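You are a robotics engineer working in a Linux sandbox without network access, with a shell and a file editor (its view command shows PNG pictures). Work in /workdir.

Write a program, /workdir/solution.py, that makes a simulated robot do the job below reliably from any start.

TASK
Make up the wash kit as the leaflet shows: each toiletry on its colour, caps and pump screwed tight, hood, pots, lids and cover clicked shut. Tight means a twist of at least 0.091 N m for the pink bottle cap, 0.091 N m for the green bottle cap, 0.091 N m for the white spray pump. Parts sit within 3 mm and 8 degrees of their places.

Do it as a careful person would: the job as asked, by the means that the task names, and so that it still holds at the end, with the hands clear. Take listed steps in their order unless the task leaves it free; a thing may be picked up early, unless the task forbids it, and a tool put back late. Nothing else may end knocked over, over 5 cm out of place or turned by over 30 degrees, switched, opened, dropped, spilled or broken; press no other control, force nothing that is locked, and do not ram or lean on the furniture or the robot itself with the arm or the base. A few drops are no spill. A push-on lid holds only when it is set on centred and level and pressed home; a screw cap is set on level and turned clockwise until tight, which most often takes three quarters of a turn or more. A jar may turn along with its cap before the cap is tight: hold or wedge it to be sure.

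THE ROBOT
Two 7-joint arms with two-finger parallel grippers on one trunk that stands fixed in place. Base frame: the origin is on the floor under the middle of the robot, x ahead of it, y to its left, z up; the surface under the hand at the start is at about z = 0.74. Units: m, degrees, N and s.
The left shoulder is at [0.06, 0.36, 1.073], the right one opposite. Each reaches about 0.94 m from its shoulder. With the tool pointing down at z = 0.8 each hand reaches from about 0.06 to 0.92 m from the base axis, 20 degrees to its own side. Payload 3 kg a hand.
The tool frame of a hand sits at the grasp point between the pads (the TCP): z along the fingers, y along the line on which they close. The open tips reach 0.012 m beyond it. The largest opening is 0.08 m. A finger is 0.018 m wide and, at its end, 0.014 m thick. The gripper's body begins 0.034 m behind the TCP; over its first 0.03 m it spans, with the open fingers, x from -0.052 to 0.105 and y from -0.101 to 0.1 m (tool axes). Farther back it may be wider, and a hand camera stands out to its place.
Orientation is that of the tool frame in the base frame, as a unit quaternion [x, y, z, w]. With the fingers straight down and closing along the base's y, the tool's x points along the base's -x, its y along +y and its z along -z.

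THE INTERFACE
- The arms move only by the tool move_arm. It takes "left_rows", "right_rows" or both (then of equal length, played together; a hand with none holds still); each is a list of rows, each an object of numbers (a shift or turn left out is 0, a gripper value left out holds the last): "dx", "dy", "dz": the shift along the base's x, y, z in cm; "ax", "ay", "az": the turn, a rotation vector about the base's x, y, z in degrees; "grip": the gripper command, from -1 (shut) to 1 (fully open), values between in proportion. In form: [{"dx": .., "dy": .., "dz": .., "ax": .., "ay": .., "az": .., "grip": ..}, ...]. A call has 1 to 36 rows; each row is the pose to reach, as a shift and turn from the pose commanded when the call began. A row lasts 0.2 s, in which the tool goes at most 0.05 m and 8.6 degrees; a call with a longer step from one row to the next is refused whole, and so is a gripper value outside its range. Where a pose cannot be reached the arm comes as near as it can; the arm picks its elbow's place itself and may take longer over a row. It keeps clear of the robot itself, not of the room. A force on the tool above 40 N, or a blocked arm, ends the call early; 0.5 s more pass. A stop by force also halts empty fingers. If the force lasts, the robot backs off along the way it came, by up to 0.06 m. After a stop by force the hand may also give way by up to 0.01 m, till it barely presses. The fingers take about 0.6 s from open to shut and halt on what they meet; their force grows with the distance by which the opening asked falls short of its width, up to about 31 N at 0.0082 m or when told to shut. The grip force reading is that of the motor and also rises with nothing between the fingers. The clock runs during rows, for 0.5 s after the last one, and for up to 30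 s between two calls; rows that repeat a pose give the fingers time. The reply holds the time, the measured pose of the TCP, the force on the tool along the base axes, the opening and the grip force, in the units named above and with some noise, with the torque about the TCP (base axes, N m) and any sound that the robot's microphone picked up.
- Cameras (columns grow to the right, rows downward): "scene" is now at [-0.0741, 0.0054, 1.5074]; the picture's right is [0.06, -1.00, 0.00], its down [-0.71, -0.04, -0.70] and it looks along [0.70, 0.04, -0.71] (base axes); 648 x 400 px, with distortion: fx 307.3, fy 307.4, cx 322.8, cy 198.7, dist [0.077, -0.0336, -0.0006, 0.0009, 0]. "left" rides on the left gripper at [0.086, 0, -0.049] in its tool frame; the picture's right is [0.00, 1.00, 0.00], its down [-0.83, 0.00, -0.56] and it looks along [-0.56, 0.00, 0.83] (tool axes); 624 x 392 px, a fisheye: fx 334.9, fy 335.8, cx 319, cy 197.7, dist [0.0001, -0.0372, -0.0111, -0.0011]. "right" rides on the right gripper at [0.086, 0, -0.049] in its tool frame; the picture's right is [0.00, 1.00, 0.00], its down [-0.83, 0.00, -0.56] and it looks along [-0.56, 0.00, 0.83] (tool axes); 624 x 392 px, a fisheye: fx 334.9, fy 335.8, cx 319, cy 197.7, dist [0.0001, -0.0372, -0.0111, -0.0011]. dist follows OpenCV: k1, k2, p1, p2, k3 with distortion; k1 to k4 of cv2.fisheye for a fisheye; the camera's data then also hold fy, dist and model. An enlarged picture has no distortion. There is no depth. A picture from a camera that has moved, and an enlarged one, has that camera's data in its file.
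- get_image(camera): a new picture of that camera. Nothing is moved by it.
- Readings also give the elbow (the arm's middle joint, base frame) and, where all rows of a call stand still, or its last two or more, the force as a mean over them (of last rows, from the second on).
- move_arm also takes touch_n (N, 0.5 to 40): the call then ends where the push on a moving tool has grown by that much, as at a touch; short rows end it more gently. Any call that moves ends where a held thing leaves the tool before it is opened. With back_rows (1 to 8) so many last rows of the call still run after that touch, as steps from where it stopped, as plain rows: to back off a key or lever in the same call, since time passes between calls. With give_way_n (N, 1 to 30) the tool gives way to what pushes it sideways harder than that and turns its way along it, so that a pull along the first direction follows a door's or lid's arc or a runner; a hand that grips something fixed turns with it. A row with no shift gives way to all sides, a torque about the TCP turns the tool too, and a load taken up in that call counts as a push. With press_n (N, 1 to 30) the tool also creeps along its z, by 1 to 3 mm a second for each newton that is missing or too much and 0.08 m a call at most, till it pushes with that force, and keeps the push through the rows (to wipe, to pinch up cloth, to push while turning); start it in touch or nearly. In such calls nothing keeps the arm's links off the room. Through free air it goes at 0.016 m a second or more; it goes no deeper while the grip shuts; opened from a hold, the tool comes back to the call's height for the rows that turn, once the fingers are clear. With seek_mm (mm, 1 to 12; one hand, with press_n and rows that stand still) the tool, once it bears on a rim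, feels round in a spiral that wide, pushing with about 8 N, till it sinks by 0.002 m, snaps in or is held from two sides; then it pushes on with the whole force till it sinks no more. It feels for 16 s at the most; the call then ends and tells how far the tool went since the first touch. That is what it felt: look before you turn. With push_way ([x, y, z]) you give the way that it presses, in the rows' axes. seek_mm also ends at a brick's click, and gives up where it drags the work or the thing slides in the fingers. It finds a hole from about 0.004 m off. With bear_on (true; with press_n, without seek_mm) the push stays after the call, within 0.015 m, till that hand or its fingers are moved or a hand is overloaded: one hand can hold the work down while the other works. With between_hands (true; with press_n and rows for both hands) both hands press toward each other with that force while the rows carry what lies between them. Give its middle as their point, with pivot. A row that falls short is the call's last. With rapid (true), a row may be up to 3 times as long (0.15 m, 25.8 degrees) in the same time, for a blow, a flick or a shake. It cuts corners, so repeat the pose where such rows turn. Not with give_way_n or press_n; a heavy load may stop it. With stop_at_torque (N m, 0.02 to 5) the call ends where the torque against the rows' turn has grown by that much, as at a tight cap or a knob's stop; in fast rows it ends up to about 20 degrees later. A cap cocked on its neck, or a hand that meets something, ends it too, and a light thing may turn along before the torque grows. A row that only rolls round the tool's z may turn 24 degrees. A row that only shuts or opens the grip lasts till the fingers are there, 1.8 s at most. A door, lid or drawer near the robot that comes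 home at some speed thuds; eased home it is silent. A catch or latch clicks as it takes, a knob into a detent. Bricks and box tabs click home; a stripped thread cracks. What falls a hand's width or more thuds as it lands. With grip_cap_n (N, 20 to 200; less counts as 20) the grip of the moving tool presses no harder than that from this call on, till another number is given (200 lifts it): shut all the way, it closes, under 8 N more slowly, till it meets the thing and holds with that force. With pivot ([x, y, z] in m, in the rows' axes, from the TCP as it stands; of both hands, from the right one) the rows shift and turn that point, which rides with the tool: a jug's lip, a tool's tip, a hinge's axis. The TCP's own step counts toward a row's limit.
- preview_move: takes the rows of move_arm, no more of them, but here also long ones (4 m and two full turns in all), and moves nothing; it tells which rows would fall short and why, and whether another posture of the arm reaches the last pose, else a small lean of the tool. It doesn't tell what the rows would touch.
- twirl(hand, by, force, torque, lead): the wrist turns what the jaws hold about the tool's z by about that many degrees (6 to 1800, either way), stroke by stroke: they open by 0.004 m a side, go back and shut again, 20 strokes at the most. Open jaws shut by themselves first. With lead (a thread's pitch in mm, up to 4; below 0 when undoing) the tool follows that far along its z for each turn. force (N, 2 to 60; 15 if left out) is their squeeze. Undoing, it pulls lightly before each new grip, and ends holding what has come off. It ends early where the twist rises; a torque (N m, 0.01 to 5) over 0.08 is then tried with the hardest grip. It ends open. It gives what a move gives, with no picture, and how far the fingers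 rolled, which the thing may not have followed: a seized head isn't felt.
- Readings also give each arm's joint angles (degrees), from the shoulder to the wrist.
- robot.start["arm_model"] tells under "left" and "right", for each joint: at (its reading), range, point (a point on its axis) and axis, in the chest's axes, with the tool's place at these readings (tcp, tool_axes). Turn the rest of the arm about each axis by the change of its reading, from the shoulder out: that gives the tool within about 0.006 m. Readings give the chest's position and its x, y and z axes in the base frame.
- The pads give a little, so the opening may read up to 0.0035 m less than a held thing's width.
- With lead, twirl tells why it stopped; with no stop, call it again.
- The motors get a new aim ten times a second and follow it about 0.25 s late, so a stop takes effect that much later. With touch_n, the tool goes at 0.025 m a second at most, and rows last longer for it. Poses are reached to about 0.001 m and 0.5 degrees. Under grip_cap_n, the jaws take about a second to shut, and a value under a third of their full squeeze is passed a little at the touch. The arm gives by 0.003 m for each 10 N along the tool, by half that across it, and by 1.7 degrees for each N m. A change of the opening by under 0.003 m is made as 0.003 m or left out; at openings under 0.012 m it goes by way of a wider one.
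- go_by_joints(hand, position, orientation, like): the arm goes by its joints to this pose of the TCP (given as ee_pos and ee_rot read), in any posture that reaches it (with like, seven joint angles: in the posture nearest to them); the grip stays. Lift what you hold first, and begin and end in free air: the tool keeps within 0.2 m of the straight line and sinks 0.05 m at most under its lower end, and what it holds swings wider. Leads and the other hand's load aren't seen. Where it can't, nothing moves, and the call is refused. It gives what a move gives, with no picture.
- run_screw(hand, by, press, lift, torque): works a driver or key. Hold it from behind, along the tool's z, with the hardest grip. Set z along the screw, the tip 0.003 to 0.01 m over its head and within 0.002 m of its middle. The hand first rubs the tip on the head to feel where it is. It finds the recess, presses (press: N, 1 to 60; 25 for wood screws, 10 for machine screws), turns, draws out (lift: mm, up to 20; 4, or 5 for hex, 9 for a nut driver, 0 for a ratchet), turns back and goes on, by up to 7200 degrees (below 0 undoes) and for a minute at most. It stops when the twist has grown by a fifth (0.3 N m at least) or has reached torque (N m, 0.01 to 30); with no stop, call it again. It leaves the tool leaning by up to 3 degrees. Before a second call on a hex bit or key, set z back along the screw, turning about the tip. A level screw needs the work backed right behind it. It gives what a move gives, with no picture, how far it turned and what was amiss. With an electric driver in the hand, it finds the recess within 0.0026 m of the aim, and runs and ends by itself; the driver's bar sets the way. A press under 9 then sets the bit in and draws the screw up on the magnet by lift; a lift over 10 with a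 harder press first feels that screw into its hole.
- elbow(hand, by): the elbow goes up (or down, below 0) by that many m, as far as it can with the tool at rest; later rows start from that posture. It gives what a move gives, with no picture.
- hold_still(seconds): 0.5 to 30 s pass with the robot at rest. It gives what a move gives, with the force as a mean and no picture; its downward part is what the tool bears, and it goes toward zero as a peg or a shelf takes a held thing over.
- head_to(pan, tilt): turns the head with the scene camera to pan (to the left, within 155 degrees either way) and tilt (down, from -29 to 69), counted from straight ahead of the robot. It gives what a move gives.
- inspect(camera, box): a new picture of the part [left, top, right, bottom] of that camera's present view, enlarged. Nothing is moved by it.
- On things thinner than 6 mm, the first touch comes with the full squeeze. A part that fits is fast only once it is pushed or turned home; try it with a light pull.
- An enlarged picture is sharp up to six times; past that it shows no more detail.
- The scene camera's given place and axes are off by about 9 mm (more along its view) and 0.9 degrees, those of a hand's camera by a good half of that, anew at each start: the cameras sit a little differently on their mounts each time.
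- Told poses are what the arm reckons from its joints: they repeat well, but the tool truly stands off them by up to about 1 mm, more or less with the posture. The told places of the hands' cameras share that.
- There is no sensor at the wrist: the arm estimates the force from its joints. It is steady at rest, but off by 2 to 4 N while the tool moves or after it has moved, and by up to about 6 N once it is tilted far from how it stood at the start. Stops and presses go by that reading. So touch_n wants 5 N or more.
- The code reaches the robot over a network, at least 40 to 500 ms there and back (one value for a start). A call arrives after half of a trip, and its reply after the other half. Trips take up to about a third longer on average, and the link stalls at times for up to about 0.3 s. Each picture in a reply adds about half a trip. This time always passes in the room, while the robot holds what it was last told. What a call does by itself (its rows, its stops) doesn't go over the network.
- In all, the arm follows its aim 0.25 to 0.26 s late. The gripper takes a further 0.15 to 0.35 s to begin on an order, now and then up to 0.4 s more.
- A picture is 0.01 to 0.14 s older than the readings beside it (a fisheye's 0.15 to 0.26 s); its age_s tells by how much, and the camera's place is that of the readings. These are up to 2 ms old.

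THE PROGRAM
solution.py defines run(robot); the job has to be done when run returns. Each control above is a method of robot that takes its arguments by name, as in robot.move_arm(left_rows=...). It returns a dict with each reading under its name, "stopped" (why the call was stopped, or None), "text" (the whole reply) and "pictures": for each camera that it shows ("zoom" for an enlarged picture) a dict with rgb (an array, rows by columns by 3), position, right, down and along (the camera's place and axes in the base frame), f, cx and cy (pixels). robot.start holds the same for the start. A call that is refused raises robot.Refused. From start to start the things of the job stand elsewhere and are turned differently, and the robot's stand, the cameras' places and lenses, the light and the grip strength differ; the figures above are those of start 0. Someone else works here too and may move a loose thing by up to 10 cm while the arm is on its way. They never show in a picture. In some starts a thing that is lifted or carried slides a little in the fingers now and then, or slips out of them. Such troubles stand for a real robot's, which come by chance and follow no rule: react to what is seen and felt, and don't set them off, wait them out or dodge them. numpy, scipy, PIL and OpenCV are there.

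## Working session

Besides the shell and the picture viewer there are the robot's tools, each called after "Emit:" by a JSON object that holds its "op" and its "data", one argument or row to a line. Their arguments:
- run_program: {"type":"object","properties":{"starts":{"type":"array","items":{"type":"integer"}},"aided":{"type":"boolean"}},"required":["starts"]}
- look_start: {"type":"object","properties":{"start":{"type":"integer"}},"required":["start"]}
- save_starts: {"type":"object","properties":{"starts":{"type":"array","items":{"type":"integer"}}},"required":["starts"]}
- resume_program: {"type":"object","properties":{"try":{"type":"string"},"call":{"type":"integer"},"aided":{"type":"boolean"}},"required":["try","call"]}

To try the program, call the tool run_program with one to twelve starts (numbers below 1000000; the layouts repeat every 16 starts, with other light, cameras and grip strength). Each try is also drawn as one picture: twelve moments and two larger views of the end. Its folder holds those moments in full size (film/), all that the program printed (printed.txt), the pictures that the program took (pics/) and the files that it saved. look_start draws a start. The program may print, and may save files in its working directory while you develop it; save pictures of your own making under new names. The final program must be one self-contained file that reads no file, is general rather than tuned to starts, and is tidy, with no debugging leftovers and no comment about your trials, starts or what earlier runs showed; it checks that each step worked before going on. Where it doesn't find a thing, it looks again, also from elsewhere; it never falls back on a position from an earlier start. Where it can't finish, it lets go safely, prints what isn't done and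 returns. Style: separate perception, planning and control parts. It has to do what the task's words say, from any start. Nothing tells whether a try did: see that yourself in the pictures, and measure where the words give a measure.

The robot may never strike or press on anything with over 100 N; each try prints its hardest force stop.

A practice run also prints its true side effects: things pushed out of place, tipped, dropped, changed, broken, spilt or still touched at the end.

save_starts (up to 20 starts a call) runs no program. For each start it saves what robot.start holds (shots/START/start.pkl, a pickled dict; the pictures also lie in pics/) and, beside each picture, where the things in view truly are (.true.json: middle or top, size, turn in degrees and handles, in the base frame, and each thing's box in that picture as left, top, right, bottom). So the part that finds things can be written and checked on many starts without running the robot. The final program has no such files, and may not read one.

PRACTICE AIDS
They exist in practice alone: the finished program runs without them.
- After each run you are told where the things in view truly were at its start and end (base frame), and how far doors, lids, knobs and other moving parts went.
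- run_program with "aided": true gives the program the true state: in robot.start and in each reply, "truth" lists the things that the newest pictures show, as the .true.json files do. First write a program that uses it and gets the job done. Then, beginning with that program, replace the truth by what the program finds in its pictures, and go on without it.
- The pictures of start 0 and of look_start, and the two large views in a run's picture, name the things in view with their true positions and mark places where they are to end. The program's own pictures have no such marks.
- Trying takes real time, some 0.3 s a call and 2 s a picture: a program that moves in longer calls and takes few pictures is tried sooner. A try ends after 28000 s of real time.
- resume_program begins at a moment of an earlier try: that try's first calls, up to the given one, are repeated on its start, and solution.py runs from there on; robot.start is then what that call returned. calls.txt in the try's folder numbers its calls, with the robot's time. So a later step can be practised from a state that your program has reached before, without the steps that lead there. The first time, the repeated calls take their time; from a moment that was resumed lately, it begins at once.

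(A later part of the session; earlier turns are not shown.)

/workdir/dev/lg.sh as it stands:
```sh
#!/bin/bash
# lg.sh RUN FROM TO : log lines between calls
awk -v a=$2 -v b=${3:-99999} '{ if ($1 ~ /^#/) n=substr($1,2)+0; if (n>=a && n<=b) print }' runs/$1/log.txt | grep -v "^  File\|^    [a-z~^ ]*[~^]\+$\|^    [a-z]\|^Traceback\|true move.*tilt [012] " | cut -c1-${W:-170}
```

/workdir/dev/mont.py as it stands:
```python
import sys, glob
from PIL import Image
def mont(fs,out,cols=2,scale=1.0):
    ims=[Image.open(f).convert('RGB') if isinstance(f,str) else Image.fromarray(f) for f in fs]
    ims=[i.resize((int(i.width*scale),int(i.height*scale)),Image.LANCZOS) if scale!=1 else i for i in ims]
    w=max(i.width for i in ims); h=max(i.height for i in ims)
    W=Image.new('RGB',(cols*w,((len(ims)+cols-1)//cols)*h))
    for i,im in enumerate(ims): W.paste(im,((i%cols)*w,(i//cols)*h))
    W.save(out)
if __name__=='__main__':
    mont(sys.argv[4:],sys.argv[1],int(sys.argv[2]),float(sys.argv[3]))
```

Emit:
{"op": "run_program", "data": {
  "starts": [30,49,50,52,53,54],
  "aided": true
}}

```text
start 30: the program ran to its end; ended at 1857 s after 845 calls; force stops 0; side effects: none; picture: runs/043_start30/film.png
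truly, at the start (base frame, m): grey wash case middle [0.765, 0.016, 0.752], turned -88.0 degrees; long divider middle [0.882, 0.326, 0.757], turned -71.0 degrees; short divider middle [0.845, 0.313, 0.757], turned -71.0 degrees; short divider middle [0.807, 0.3, 0.757], turned -71.0 degrees; pink travel bottle middle [0.732, 0.158, 0.777], turned -57.0 degrees; white bottle nozzle middle [0.696, -0.14, 0.756], turned -98.0 degrees; green travel bottle middle [0.678, 0.225, 0.777], turned -96.0 degrees; white bottle nozzle middle [0.689, -0.197, 0.756], turned -98.0 degrees; blue spray bottle middle [0.715, 0.29, 0.777], turned -76.0 degrees; orange cream pot middle [0.65, 0.072, 0.753], turned -91.0 degrees; yellow soap holder middle [0.596, 0.164, 0.748], turned -93.0 degrees; small soap cake middle [0.634, 0.323, 0.75], turned -90.0 degrees; small black tube middle [0.64, 0.428, 0.784], turned -86.0 degrees; pink bottle cap middle [0.612, -0.229, 0.752], turned -127.0 degrees; green bottle cap middle [0.595, -0.168, 0.752], turned -100.0 degrees; white spray pump middle [0.678, -0.275, 0.795], turned -98.0 degrees
truly, at the end (base frame, m): grey wash case middle [0.675, 0.005, 0.752], turned -91.0 degrees; long divider middle [0.675, 0.006, 0.753], turned -91.0 degrees; short divider middle [0.675, 0.032, 0.753], turned -1.0 degrees; short divider middle [0.674, -0.022, 0.753], turned -1.0 degrees; pink travel bottle middle [0.703, 0.06, 0.781], turned -91.0 degrees; white bottle nozzle middle [0.703, 0.06, 0.819], turned -107.0 degrees; green travel bottle middle [0.702, 0.004, 0.781], turned -90.0 degrees; white bottle nozzle middle [0.703, 0.005, 0.819], turned -11.0 degrees; blue spray bottle middle [0.701, -0.049, 0.781], turned -93.0 degrees; orange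 cream pot middle [0.648, 0.06, 0.757], turned -104.0 degrees; yellow soap holder middle [0.646, 0.006, 0.752], turned -91.0 degrees; small soap cake middle [0.646, 0.007, 0.758], turned 0.0 degrees; small black tube middle [0.647, -0.049, 0.788], turned -91.0 degrees; pink bottle cap middle [0.703, 0.06, 0.819], turned -115.0 degrees; green bottle cap middle [0.702, 0.004, 0.819], turned -98.0 degrees; white spray pump middle [0.701, -0.049, 0.796], turned -109.0 degrees
amiss [] left []

start 49: the program ran to its end; ended at 1554 s after 827 calls; force stops 0; side effects: none; picture: runs/043_start49/film.png
truly, at the start (base frame, m): grey wash case middle [0.697, -0.019, 0.752], turned -86.0 degrees; long divider middle [0.896, 0.296, 0.757], turned -93.0 degrees; short divider middle [0.856, 0.298, 0.757], turned -93.0 degrees; short divider middle [0.816, 0.3, 0.757], turned -93.0 degrees; pink travel bottle middle [0.802, 0.049, 0.777], turned -90.0 degrees; white bottle nozzle middle [0.677, -0.212, 0.756], turned -84.0 degrees; green travel bottle middle [0.831, 0.147, 0.777], turned -74.0 degrees; white bottle nozzle middle [0.684, -0.269, 0.756], turned -84.0 degrees; blue spray bottle middle [0.726, 0.236, 0.777], turned -83.0 degrees; orange cream pot middle [0.636, 0.144, 0.753], turned -81.0 degrees; yellow soap holder middle [0.558, 0.181, 0.748], turned -90.0 degrees; small soap cake middle [0.67, 0.232, 0.75], turned -96.0 degrees; small black tube middle [0.715, 0.45, 0.784], turned -74.0 degrees; pink bottle cap middle [0.585, -0.107, 0.752], turned -128.0 degrees; green bottle cap middle [0.566, -0.177, 0.752], turned -75.0 degrees; white spray pump middle [0.692, -0.347, 0.795], turned -84.0 degrees
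truly, at the end (base frame, m): grey wash case middle [0.673, 0.002, 0.752], turned -91.0 degrees; long divider middle [0.673, 0.002, 0.753], turned -91.0 degrees; short divider middle [0.673, 0.029, 0.753], turned -1.0 degrees; short divider middle [0.672, -0.025, 0.753], turned -1.0 degrees; pink travel bottle middle [0.7, 0.056, 0.781], turned -91.0 degrees; white bottle nozzle middle [0.7, 0.056, 0.819], turned -77.0 degrees; green travel bottle middle [0.7, 0.002, 0.781], turned -91.0 degrees; white bottle nozzle middle [0.699, 0.002, 0.819], turned -5.0 degrees; blue spray bottle middle [0.699, -0.051, 0.781], turned -91.0 degrees; orange cream pot middle [0.646, 0.057, 0.757], turned -81.0 degrees; yellow soap holder middle [0.644, 0.004, 0.752], turned -91.0 degrees; small soap cake middle [0.643, 0.004, 0.758], turned -2.0 degrees; small black tube middle [0.646, -0.052, 0.788], turned -91.0 degrees; pink bottle cap middle [0.7, 0.056, 0.819], turned -131.0 degrees; green bottle cap middle [0.7, 0.002, 0.819], turned -77.0 degrees; white spray pump middle [0.699, -0.051, 0.796], turned -92.0 degrees
amiss [] left []

start 50: the program ran to its end; ended at 291 s after 137 calls; force stops 0; side effects: none; picture: runs/043_start50/film.png
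truly, at the start (base frame, m): grey wash case middle [0.689, 0.006, 0.752], turned -99.0 degrees; long divider middle [0.852, 0.287, 0.757], turned -94.0 degrees; short divider middle [0.812, 0.29, 0.757], turned -94.0 degrees; short divider middle [0.772, 0.293, 0.757], turned -94.0 degrees; pink travel bottle middle [0.728, 0.141, 0.777], turned -83.0 degrees; white bottle nozzle middle [0.722, -0.203, 0.756], turned -105.0 degrees; green travel bottle middle [0.676, 0.212, 0.777], turned -51.0 degrees; white bottle nozzle middle [0.707, -0.259, 0.756], turned -105.0 degrees; blue spray bottle middle [0.679, 0.327, 0.777], turned -93.0 degrees; orange cream pot middle [0.573, 0.167, 0.753], turned -96.0 degrees; yellow soap holder middle [0.573, 0.247, 0.748], turned -81.0 degrees; small soap cake middle [0.601, 0.347, 0.75], turned -92.0 degrees; small black tube middle [0.603, 0.417, 0.784], turned -91.0 degrees; pink bottle cap middle [0.553, -0.208, 0.752], turned -61.0 degrees; green bottle cap middle [0.611, -0.168, 0.752], turned -57.0 degrees; white spray pump middle [0.686, -0.335, 0.795], turned -105.0 degrees
truly, at the end (base frame, m): grey wash case middle [0.67, 0.0, 0.752], turned -90.0 degrees; long divider middle [0.67, 0.0, 0.754], turned -90.0 degrees; short divider middle [0.75, 0.038, 0.757], turned -25.0 degrees; short divider middle [0.762, 0.293, 0.757], turned -94.0 degrees; pink travel bottle middle [0.728, 0.141, 0.777], turned -83.0 degrees; white bottle nozzle middle [0.722, -0.203, 0.756], turned -105.0 degrees; green travel bottle middle [0.676, 0.212, 0.777], turned -51.0 degrees; white bottle nozzle middle [0.707, -0.259, 0.756], turned -105.0 degrees; blue spray bottle middle [0.679, 0.327, 0.777], turned -93.0 degrees; orange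 cream pot middle [0.573, 0.167, 0.753], turned -96.0 degrees; yellow soap holder middle [0.573, 0.247, 0.748], turned -81.0 degrees; small soap cake middle [0.601, 0.347, 0.75], turned -92.0 degrees; small black tube middle [0.603, 0.417, 0.784], turned -91.0 degrees; pink bottle cap middle [0.553, -0.208, 0.752], turned -61.0 degrees; green bottle cap middle [0.611, -0.168, 0.752], turned -57.0 degrees; white spray pump middle [0.686, -0.335, 0.795], turned -105.0 degrees
FAILED step 3 ['first short divider'] <run_path>.Trouble: there is no way to pick up the first short divider
amiss ['long divider'] left ['first short divider', 'second short divider', 'pink bottle', 'green bottle', 'blue bottle', 'first nozzle', 'second nozzle', 'pump', 'pink cap', 'green cap', 'hood', 'soap holder', 'orange pot', 'tube', 'soap', 'purple pot', 'soap lid', 'pot lid', 'cover']

start 52: the program ran to its end; ended at 1550 s after 830 calls; force stops 0; side effects: none; picture: runs/043_start52/film.png
truly, at the start (base frame, m): grey wash case middle [0.754, 0.012, 0.752], turned -81.0 degrees; long divider middle [0.854, 0.326, 0.757], turned -98.0 degrees; short divider middle [0.814, 0.331, 0.757], turned -98.0 degrees; short divider middle [0.775, 0.337, 0.757], turned -98.0 degrees; pink travel bottle middle [0.685, 0.146, 0.777], turned -105.0 degrees; white bottle nozzle middle [0.668, -0.227, 0.756], turned -76.0 degrees; green travel bottle middle [0.791, 0.166, 0.777], turned -101.0 degrees; white bottle nozzle middle [0.682, -0.283, 0.756], turned -76.0 degrees; blue spray bottle middle [0.705, 0.263, 0.777], turned -100.0 degrees; orange cream pot middle [0.64, 0.074, 0.753], turned -87.0 degrees; yellow soap holder middle [0.602, 0.223, 0.748], turned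 -60.0 degrees; small soap cake middle [0.646, 0.334, 0.75], turned -89.0 degrees; small black tube middle [0.551, 0.385, 0.784], turned -71.0 degrees; pink bottle cap middle [0.556, -0.131, 0.752], turned -84.0 degrees; green bottle cap middle [0.564, -0.026, 0.752], turned -78.0 degrees; white spray pump middle [0.701, -0.358, 0.795], turned -76.0 degrees
truly, at the end (base frame, m): grey wash case middle [0.672, 0.007, 0.752], turned -91.0 degrees; long divider middle [0.672, 0.007, 0.753], turned -91.0 degrees; short divider middle [0.672, 0.034, 0.753], turned -1.0 degrees; short divider middle [0.671, -0.02, 0.753], turned -1.0 degrees; pink travel bottle middle [0.701, 0.062, 0.781], turned -92.0 degrees; white bottle nozzle middle [0.701, 0.062, 0.819], turned -72.0 degrees; green travel bottle middle [0.7, 0.007, 0.781], turned -92.0 degrees; white bottle nozzle middle [0.7, 0.007, 0.819], turned -12.0 degrees; blue spray bottle middle [0.699, -0.047, 0.781], turned -91.0 degrees; orange cream pot middle [0.646, 0.062, 0.757], turned -87.0 degrees; yellow soap holder middle [0.645, 0.007, 0.752], turned -89.0 degrees; small soap cake middle [0.646, 0.007, 0.758], turned -90.0 degrees; small black tube middle [0.645, -0.046, 0.788], turned -92.0 degrees; pink bottle cap middle [0.701, 0.062, 0.819], turned -86.0 degrees; green bottle cap middle [0.7, 0.007, 0.819], turned -80.0 degrees; white spray pump middle [0.699, -0.047, 0.796], turned -77.0 degrees
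amiss [] left []

start 53: the program ran to its end; ended at 884 s after 412 calls; force stops 0; side effects: none; picture: runs/043_start53/film.png
truly, at the start (base frame, m): grey wash case middle [0.754, 0.005, 0.752], turned -94.0 degrees; long divider middle [0.854, 0.261, 0.757], turned -94.0 degrees; short divider middle [0.814, 0.264, 0.757], turned -94.0 degrees; short divider middle [0.774, 0.266, 0.757], turned -94.0 degrees; pink travel bottle middle [0.638, 0.065, 0.777], turned -109.0 degrees; white bottle nozzle middle [0.684, -0.207, 0.756], turned -85.0 degrees; green travel bottle middle [0.706, 0.239, 0.777], turned -96.0 degrees; white bottle nozzle middle [0.689, -0.265, 0.756], turned -85.0 degrees; blue spray bottle middle [0.691, 0.332, 0.777], turned -96.0 degrees; orange cream pot middle [0.669, 0.157, 0.753], turned -104.0 degrees; yellow soap holder middle [0.591, 0.235, 0.748], turned -97.0 degrees; small soap cake middle [0.579, 0.325, 0.75], turned -73.0 degrees; small black tube middle [0.657, 0.463, 0.784], turned -43.0 degrees; pink bottle cap middle [0.553, -0.251, 0.752], turned -105.0 degrees; green bottle cap middle [0.638, -0.038, 0.752], turned -87.0 degrees; white spray pump middle [0.696, -0.343, 0.795], turned -85.0 degrees
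truly, at the end (base frame, m): grey wash case middle [0.671, -0.002, 0.752], turned -90.0 degrees; long divider middle [0.671, -0.002, 0.753], turned -90.0 degrees; short divider middle [0.671, 0.025, 0.753], turned 0.0 degrees; short divider middle [0.671, -0.028, 0.753], turned 0.0 degrees; pink travel bottle middle [0.698, 0.053, 0.781], turned -91.0 degrees; white bottle nozzle middle [0.698, 0.052, 0.819], turned -75.0 degrees; green travel bottle middle [0.698, -0.002, 0.781], turned -91.0 degrees; white bottle nozzle middle [0.698, -0.002, 0.819], turned -93.0 degrees; blue spray bottle middle [0.698, -0.055, 0.781], turned -90.0 degrees; orange cream pot middle [0.669, 0.157, 0.753], turned -104.0 degrees; yellow soap holder middle [0.591, 0.235, 0.748], turned -97.0 degrees; small soap cake middle [0.579, 0.325, 0.75], turned -73.0 degrees; small black tube middle [0.657, 0.463, 0.784], turned -43.0 degrees; pink bottle cap middle [0.553, -0.251, 0.752], turned -105.0 degrees; green bottle cap middle [0.55, -0.15, 0.752], turned -87.0 degrees; white spray pump middle [0.833, -0.028, 0.762], turned 129.0 degrees
FAILED step 11 ['pump'] <run_path>.Trouble: there is no way to pick up the pump
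amiss [] left ['pump', 'pink cap', 'green cap', 'hood', 'soap holder', 'orange pot', 'tube', 'soap', 'purple pot', 'soap lid', 'pot lid', 'cover']

start 54: the program ran to its end; ended at 1777 s after 872 calls; force stops 0; side effects: none; picture: runs/043_start54/film.png
truly, at the start (base frame, m): grey wash case middle [0.756, -0.02, 0.752], turned -72.0 degrees; long divider middle [0.864, 0.257, 0.757], turned -92.0 degrees; short divider middle [0.824, 0.258, 0.757], turned -92.0 degrees; short divider middle [0.784, 0.259, 0.757], turned -92.0 degrees; pink travel bottle middle [0.696, 0.131, 0.777], turned -94.0 degrees; white bottle nozzle middle [0.692, -0.228, 0.756], turned -93.0 degrees; green travel bottle middle [0.69, 0.219, 0.777], turned -82.0 degrees; white bottle nozzle middle [0.688, -0.286, 0.756], turned -93.0 degrees; blue spray bottle middle [0.667, 0.313, 0.777], turned -66.0 degrees; orange cream pot middle [0.563, 0.069, 0.753], turned -84.0 degrees; yellow soap holder middle [0.553, 0.258, 0.748], turned -88.0 degrees; small soap cake middle [0.559, 0.352, 0.75], turned -96.0 degrees; small black tube middle [0.614, 0.399, 0.784], turned -71.0 degrees; pink bottle cap middle [0.559, -0.218, 0.752], turned -129.0 degrees; green bottle cap middle [0.631, -0.158, 0.752], turned -99.0 degrees; white spray pump middle [0.684, -0.364, 0.795], turned -93.0 degrees
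truly, at the end (base frame, m): grey wash case middle [0.672, 0.004, 0.752], turned -92.0 degrees; long divider middle [0.672, 0.004, 0.753], turned -92.0 degrees; short divider middle [0.672, 0.031, 0.753], turned -2.0 degrees; short divider middle [0.671, -0.023, 0.753], turned -2.0 degrees; pink travel bottle middle [0.701, 0.057, 0.781], turned -93.0 degrees; white bottle nozzle middle [0.701, 0.057, 0.819], turned -94.0 degrees; green travel bottle middle [0.7, 0.003, 0.781], turned -92.0 degrees; white bottle nozzle middle [0.7, 0.003, 0.819], turned -106.0 degrees; blue spray bottle middle [0.698, -0.05, 0.781], turned -92.0 degrees; orange cream pot middle [0.646, 0.059, 0.757], turned -87.0 degrees; yellow soap holder middle [0.645, 0.003, 0.752], turned -92.0 degrees; small soap cake middle [0.646, 0.004, 0.758], turned -1.0 degrees; small black tube middle [0.644, -0.049, 0.788], turned -93.0 degrees; pink bottle cap middle [0.701, 0.057, 0.819], turned -149.0 degrees; green bottle cap middle [0.7, 0.003, 0.819], turned -102.0 degrees; white spray pump middle [0.698, -0.05, 0.796], turned -94.0 degrees
amiss [] left []
```

```bash
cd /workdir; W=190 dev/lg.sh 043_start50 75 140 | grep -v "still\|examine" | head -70
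```

```text
#75   plan second short divider left 1.45 take [-94.5 -15.0 0.0] put [-94.5 -15.0 0.0] at [-0.3 0.0 22.9] drop 0.00
#77   saw second short divider (772.4 292.5 747.3 y-94.4) 0.79 moved [0.2 -0.2 0.0] 0.11 ERR [0.4 -0.5] -0
#80   took second short divider error [0.1 0.1 0.2] 31.20 j[-32  50 -67] m[640  27  48] | w3.5 f[-0.5 0.0 -0.6] 
== step 1 done; resume ck02 at call 82; t 182 cpu 1
#84   look over
#86   saw case (670.3 0.7 739.8 y-90.0) 1.00 moved [0.3 0.7 0.5] 0.04 ERR [0.3 -0.3] 0
#88   saw long divider (843.1 287.1 747.5 y-94.8) 0.91 moved [0.2 -0.3 0.2] -0.38 ERR [0.1 0.1] -1
#89   plan long divider left 1.99 take [-94.8 -0.0 0.0] put [-90.0 -0.0 0.0] at [0.0 0.0 21.0] drop 0.00
#91   saw long divider (843.1 287.1 747.3 y-94.6) 0.90 moved [0.1 -0.0 0.0] 0.20 ERR [0.1 0.1] -1
#94   took long divider error [-0.1 -0.3 -0.2] 31.10 j[-21  62 -82] m[706  44  60] | w3.1 f[-0.4 -0.3 1.8] 
#95   in hand long divider 0.68 [0.0 0.7 -0.1] [0.0 0.2 -0.2]
#97   carried long divider 0.87 0.87 [-0.0 -0.0 0.1] [0.0 0.3 -0.0]
#98   saw case (670.4 1.3 740.1 y-90.0) 0.92 moved [0.1 0.6 0.8] -0.05 ERR [0.4 0.3] -0
      true move long divider [670.0 0.0 794.0] -> [670.0 2.0 785.0] tilt 4 yaw -90.0
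#99   over [-0.0 0.2 0.3] [-0.0 -0.1 -0.1]
#100   lowered [0.1 -0.8 -0.8] [0.3 -0.1 -0.1] | w3.1 f[-2.1 -1.0 1.0] touch
#103   saw case (670.5 0.8 739.5 y-90.2) 1.00 moved [0.1 -0.4 0.2] -0.15 ERR [0.5 0.8] -0
#103   saw long divider (671.0 4.1 743.3 y-90.2) 0.92 moved [0.5 3.2 -0.0] -0.06 ERR [1.0 4.1] -0
#103   CHECK long divider [-3.2 0.5] -0.06
== step 2 done; resume ck03 at call 103; t 223 cpu 3
#105   look over
#107   saw case (669.6 0.3 739.3 y-90.1) 1.00 moved [-0.9 -0.5 0.1] 0.06 ERR [-0.4 0.3] -0
#109   saw first short divider (803.1 290.4 747.6 y-94.5) 0.90 moved [0.5 1.0 0.4] 0.28 ERR [0.1 0.4] -0
#110   plan first short divider left 1.56 take [-94.5 -0.0 0.0] put [-0.1 -0.0 0.0] at [-15.0 0.0 21.0] drop 0.00
#112   saw first short divider (802.6 290.1 747.3 y-94.6) 1.00 moved [-0.5 -0.3 0.1] -0.16 ERR [-0.4 0.1] -1
#115   took first short divider error [-0.6 0.2 0.3] 30.70 j[-20  51 -81] m[664  46  49] | w3.1 f[-1.8 -0.6 0.5] 
#116   in hand first short divider 0.76 [-1.2 0.3 -0.1] [0.0 0.1 0.2]
      stopped #117 stopped in row 24 (left hand): the held thing left the tool; the commanded pose is now the measured one
#117 TROUBLE the first short divider is not where it was | w0.0 f[-0.6 0.0 0.5] 
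#120   search first short divider
#122   search first short divider
#122     option 0.86 0.86 (743.8 31.6 756.0 y166.9) 97.79 fallen
#122     option 0.86 0.86 (751.9 48.7 753.6 y-38.0) 82.30 fallen
#122   identified first short divider (743.8 31.6 756.0 y166.9) 0.86 fallen ERR [-2.1 2.1] 12
#128     option 0.81 0.81 (753.7 46.7 756.0 y-39.4) 82.57 fallen
#128     option 0.81 0.81 (746.4 29.2 758.5 y173.8) 97.43 fallen
#128     option 0.81 0.81 (746.4 29.2 758.5 y173.8) 97.41 fallen
#128     option 0.81 0.81 (753.7 46.7 756.0 y-39.4) 82.58 fallen
#128   identified first short divider (753.7 46.7 756.0 y-39.4) 0.81 fallen ERR [0.0 -0.0] -14
#129 TROUBLE there is no way to pick up the first short divider | w0.0 f[-0.7 0.6 -0.4] 
#131 TROUBLE there is no way to pick up the first short divider | w0.0 f[-0.1 -1.1 1.1] 
#133 TROUBLE there is no way to pick up the first short divider | w0.0 f[-0.1 -1.2 1.1] 
#135 TROUBLE there is no way to pick up the first short divider | w0.0 f[0.0 -1.1 1.1] 
<run_path>.Trouble: there is no way to pick up the first short divider
```

```bash
cd /workdir; grep -n "left the tool\|TROUBLE\|MOVED\|SLID" runs/043*/log.txt | cut -c1-170; W=190 dev/lg.sh 043_start53 355 400 | grep -v "still\|examine" | head -50
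```

```text
runs/043_start30/log.txt:94:#118 TROUBLE there is no way to take the second short divider | w9.0 f[-0.9 0.3 0.7] 
runs/043_start50/log.txt:106:      stopped #117 stopped in row 24 (left hand): the held thing left the tool; the commanded pose is now the measured one
runs/043_start50/log.txt:107:#117 TROUBLE the first short divider is not where it was | w0.0 f[-0.6 0.0 0.5] 
runs/043_start50/log.txt:121:#129 TROUBLE there is no way to pick up the first short divider | w0.0 f[-0.7 0.6 -0.4] 
runs/043_start50/log.txt:122:#131 TROUBLE there is no way to pick up the first short divider | w0.0 f[-0.1 -1.1 1.1] 
runs/043_start50/log.txt:123:#133 TROUBLE there is no way to pick up the first short divider | w0.0 f[-0.1 -1.2 1.1] 
runs/043_start50/log.txt:124:#135 TROUBLE there is no way to pick up the first short divider | w0.0 f[0.0 -1.1 1.1] 
runs/043_start52/log.txt:60:#70 TROUBLE the orange pot is not where it was | w0.0 f[0.4 0.2 -0.8] 
runs/043_start52/log.txt:524:      TRUE SLIDE soap [0.8 -0.1 -0.6] tilt 10
runs/043_start53/log.txt:294:      stopped #322 stopped in row 11 (right hand): the held thing left the tool; the commanded pose is now the measured one
runs/043_start53/log.txt:295:#322 TROUBLE the second nozzle is not where it was | w14.8 f[-1.7 0.1 -0.5] 
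runs/043_start53/log.txt:351:      stopped #376 stopped in row 21 (right hand): the held thing left the tool; the commanded pose is now the measured one
runs/043_start53/log.txt:352:#376 TROUBLE the pump is not where it was | w17.7 f[-0.2 -1.7 -1.3] 
runs/043_start53/log.txt:369:#392 TROUBLE there is no way to pick up the pump | w27.4 f[1.6 0.1 -1.0] 
runs/043_start53/log.txt:372:#398 TROUBLE there is no way to pick up the pump | w27.4 f[-1.0 -0.4 0.4] 
runs/043_start53/log.txt:375:#404 TROUBLE there is no way to pick up the pump | w27.4 f[1.8 0.2 -0.7] 
runs/043_start53/log.txt:378:#410 TROUBLE there is no way to pick up the pump | w27.4 f[0.1 -0.4 -0.4] 
runs/043_start54/log.txt:54:#67 TROUBLE the case is not where it was | w18.9 f[-1.9 1.1 1.7] 
runs/043_start54/log.txt:71:#93   MOVED pink bottle
runs/043_start54/log.txt:240:      TRUE SLIDE first nozzle [0.1 0.1 0.5] tilt 3
runs/043_start54/log.txt:569:#727 TROUBLE there is no way to take the soap lid | w50.5 f[1.2 -0.2 0.4] 
#355   over [-0.0 -0.0 -0.3] [-0.1 -0.2 -0.2]
#356   lowered [0.5 0.6 0.6] [0.0 -0.3 -0.2] | w18.6 f[-1.3 -1.7 3.7] 
#357   pressed 8 [0.7 0.7 0.4] j[-38  58  18] m[645  44  51] | w18.6 f[-1.0 -1.7 7.2] 
#362   saw case (671.6 -1.0 739.7 y-90.0) 1.00 moved [-0.1 0.2 -0.1] 0.02 ERR [0.6 1.0] -0
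#362   saw second nozzle (698.3 -1.8 810.6 y-90.0) 1.00 moved [0.8 0.1 0.1] 0.00 ERR [0.3 0.2] 
#362   CHECK second nozzle [0.8 -0.3] -0.00
== step 10 done; resume ck11 at call 362; t 747 cpu 19
#364   look over
#366   saw blue bottle (697.5 -54.4 744.1 y-90.0) 1.00 moved [-0.0 -0.0 0.3] -0.00 ERR [-0.5 0.6] -0
#368   saw pump (696.6 -342.4 752.0 y-84.9) 1.00 moved [0.7 0.2 0.2] -0.00 ERR [0.6 0.6] 
#369   plan pump right 0.08 take [35.1 -0.0 0.0] put [30.0 -0.0 0.0] at [0.0 0.0 69.0] drop 0.00
#371   saw pump (696.3 -342.2 752.0 y-84.9) 0.81 moved [-0.3 0.1 0.2] -0.00 ERR [0.3 0.8] 
#374   took pump error [-0.2 0.1 0.1] 29.70 j[-38  44 -10] m[550  12  37] | w26.2 f[-0.9 -1.3 0.1] 
#375   in hand pump 0.90 [0.4 -0.1 -0.2] [-0.0 -0.1 0.0]
      true move white spray pump [696.0 -342.0 795.0] -> [802.0 -88.0 761.0] tilt 111 yaw -93.0
      stopped #376 stopped in row 21 (right hand): the held thing left the tool; the commanded pose is now the measured one
#376 TROUBLE the pump is not where it was | w17.7 f[-0.2 -1.7 -1.3] 
      true move white spray pump [802.0 -88.0 761.0] -> [833.0 -28.0 762.0] tilt 112 yaw 129.0
#379   search pump
#381   search pump
#381     option 0.73 0.73 (873.3 -19.5 777.9 y-81.9) 112.83 fallen
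#381     option 0.73 0.73 (873.4 -19.3 777.6 y-77.3) 112.67 fallen
#381   identified pump (873.3 -19.5 777.9 y-81.9) 0.73 fallen ERR [1.3 1.2] 
#387     option 0.79 0.79 (872.8 -20.3 777.0 y-78.2) 111.48 fallen
#387     option 0.78 0.78 (873.0 -20.4 776.5 y-81.6) 111.10 fallen
#387     option 0.77 0.77 (873.0 -20.5 776.5 y-79.3) 111.11 fallen
#387     option 0.77 0.77 (873.0 -20.5 776.5 y-80.9) 111.11 fallen
#387   identified pump (872.8 -20.3 777.0 y-78.2) 0.79 fallen ERR [0.3 0.6] 
#389   saw blue bottle (697.1 -54.4 743.9 y-90.0) 0.96 moved [-0.4 -0.0 0.1] 0.00 ERR [-0.9 0.6] -0
#392   saw blue bottle (696.7 -55.4 743.2 y-90.0) 0.97 moved [-0.4 -1.0 -0.0] -0.00 ERR [-1.3 -0.4] -0
#392 TROUBLE there is no way to pick up the pump | w27.4 f[1.6 0.1 -1.0] 
#395   saw blue bottle (697.4 -54.2 744.0 y-90.0) 0.96 moved [0.8 1.2 0.2] 0.00 ERR [-0.6 0.8] -0
#398   saw blue bottle (696.5 -55.4 743.1 y-90.0) 0.96 moved [-0.9 -1.2 -0.1] -0.00 ERR [-1.5 -0.4] -0
#398 TROUBLE there is no way to pick up the pump | w27.4 f[-1.0 -0.4 0.4] 
```

```bash
cd /workdir
python3 dev/mont.py /tmp/m.png 3 0.8 runs/043_start50/fit0128.jpg runs/043_start50/fit0122.jpg runs/043_start53/fit0387.jpg runs/043_start50/fit0103.jpg runs/043_start53/fit0325.jpg runs/043_start53/fit0333.jpg 2>&1 | tail -1; ls runs/043_start53/fit03[23]*; W=190 dev/lg.sh 043_start53 318 352 | grep -v "still\|examine" | head -50
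```

```text
runs/043_start53/fit0321.jpg
runs/043_start53/fit0325.jpg
runs/043_start53/fit0327.jpg
runs/043_start53/fit0333.jpg
runs/043_start53/fit0335.jpg
runs/043_start53/fit0337.jpg
#320   took second nozzle error [-0.1 0.1 -0.8] 19.80 j[-28  36  66] m[557  93  33] | w18.6 f[-0.5 -0.6 -0.7] 
#321   in hand second nozzle 0.94 [-0.6 0.1 -0.1] [0.0 -0.4 -0.0]
      stopped #322 stopped in row 11 (right hand): the held thing left the tool; the commanded pose is now the measured one
#322 TROUBLE the second nozzle is not where it was | w14.8 f[-1.7 0.1 -0.5] 
#325   search second nozzle
#327   search second nozzle
#327     option 0.92 1.00 (690.9 -225.8 748.8 y0.0) 1.11 fallen
#327     option 0.92 1.00 (690.9 -225.8 748.8 y-0.0) 0.99 fallen
#327     option 0.92 0.99 (690.3 -225.7 748.9 y84.7) 3.54 fallen
#327     option 0.89 0.95 (693.6 -223.0 750.3 y-55.6) 29.66 fallen
#327   identified second nozzle (690.9 -225.8 748.8 y0.0) 0.92 fallen ERR [0.7 0.1] 
#333     option 0.87 0.94 (691.0 -225.4 747.6 y0.0) 1.23 fallen
#333     option 0.87 0.94 (691.0 -225.4 747.6 y0.0) 1.17 fallen
#333     option 0.87 0.94 (691.0 -225.4 747.6 y-0.0) 1.22 fallen
#333     option 0.87 0.94 (691.0 -225.4 747.6 y0.0) 1.20 fallen
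#333   identified second nozzle (691.0 -225.4 747.6 y0.0) 0.87 fallen ERR [0.9 0.6] 
#335   look over
#337   saw green bottle (697.6 -1.8 744.1 y-90.0) 0.97 moved [0.1 -0.1 0.3] -0.00 ERR [-0.4 0.2] 1
#343     option 0.87 0.94 (691.1 -225.6 747.5 y-0.0) 1.47 fallen
#343     option 0.87 0.94 (691.1 -225.6 747.5 y-0.0) 1.47 fallen
#343     option 0.87 0.94 (691.1 -225.6 747.5 y0.0) 1.49 fallen
#343     option 0.87 0.94 (691.1 -225.6 747.5 y-0.0) 1.47 fallen
#343   identified second nozzle (691.1 -225.6 747.5 y-0.0) 0.87 fallen ERR [0.9 0.4] 
#346   plan second nozzle right 0.02 take [30.0 1.0 -1.0] put [30.0 -0.0 0.0] at [0.0 0.0 20.0] drop 0.00
#350   took second nozzle error [0.2 0.1 -0.2] 19.70 j[-44  41   9] m[561  28  32] | w18.6 f[-1.1 -0.8 -1.5] 
#351   in hand second nozzle 0.94 [0.1 -0.0 -0.0] [-0.0 -0.2 0.0]
```

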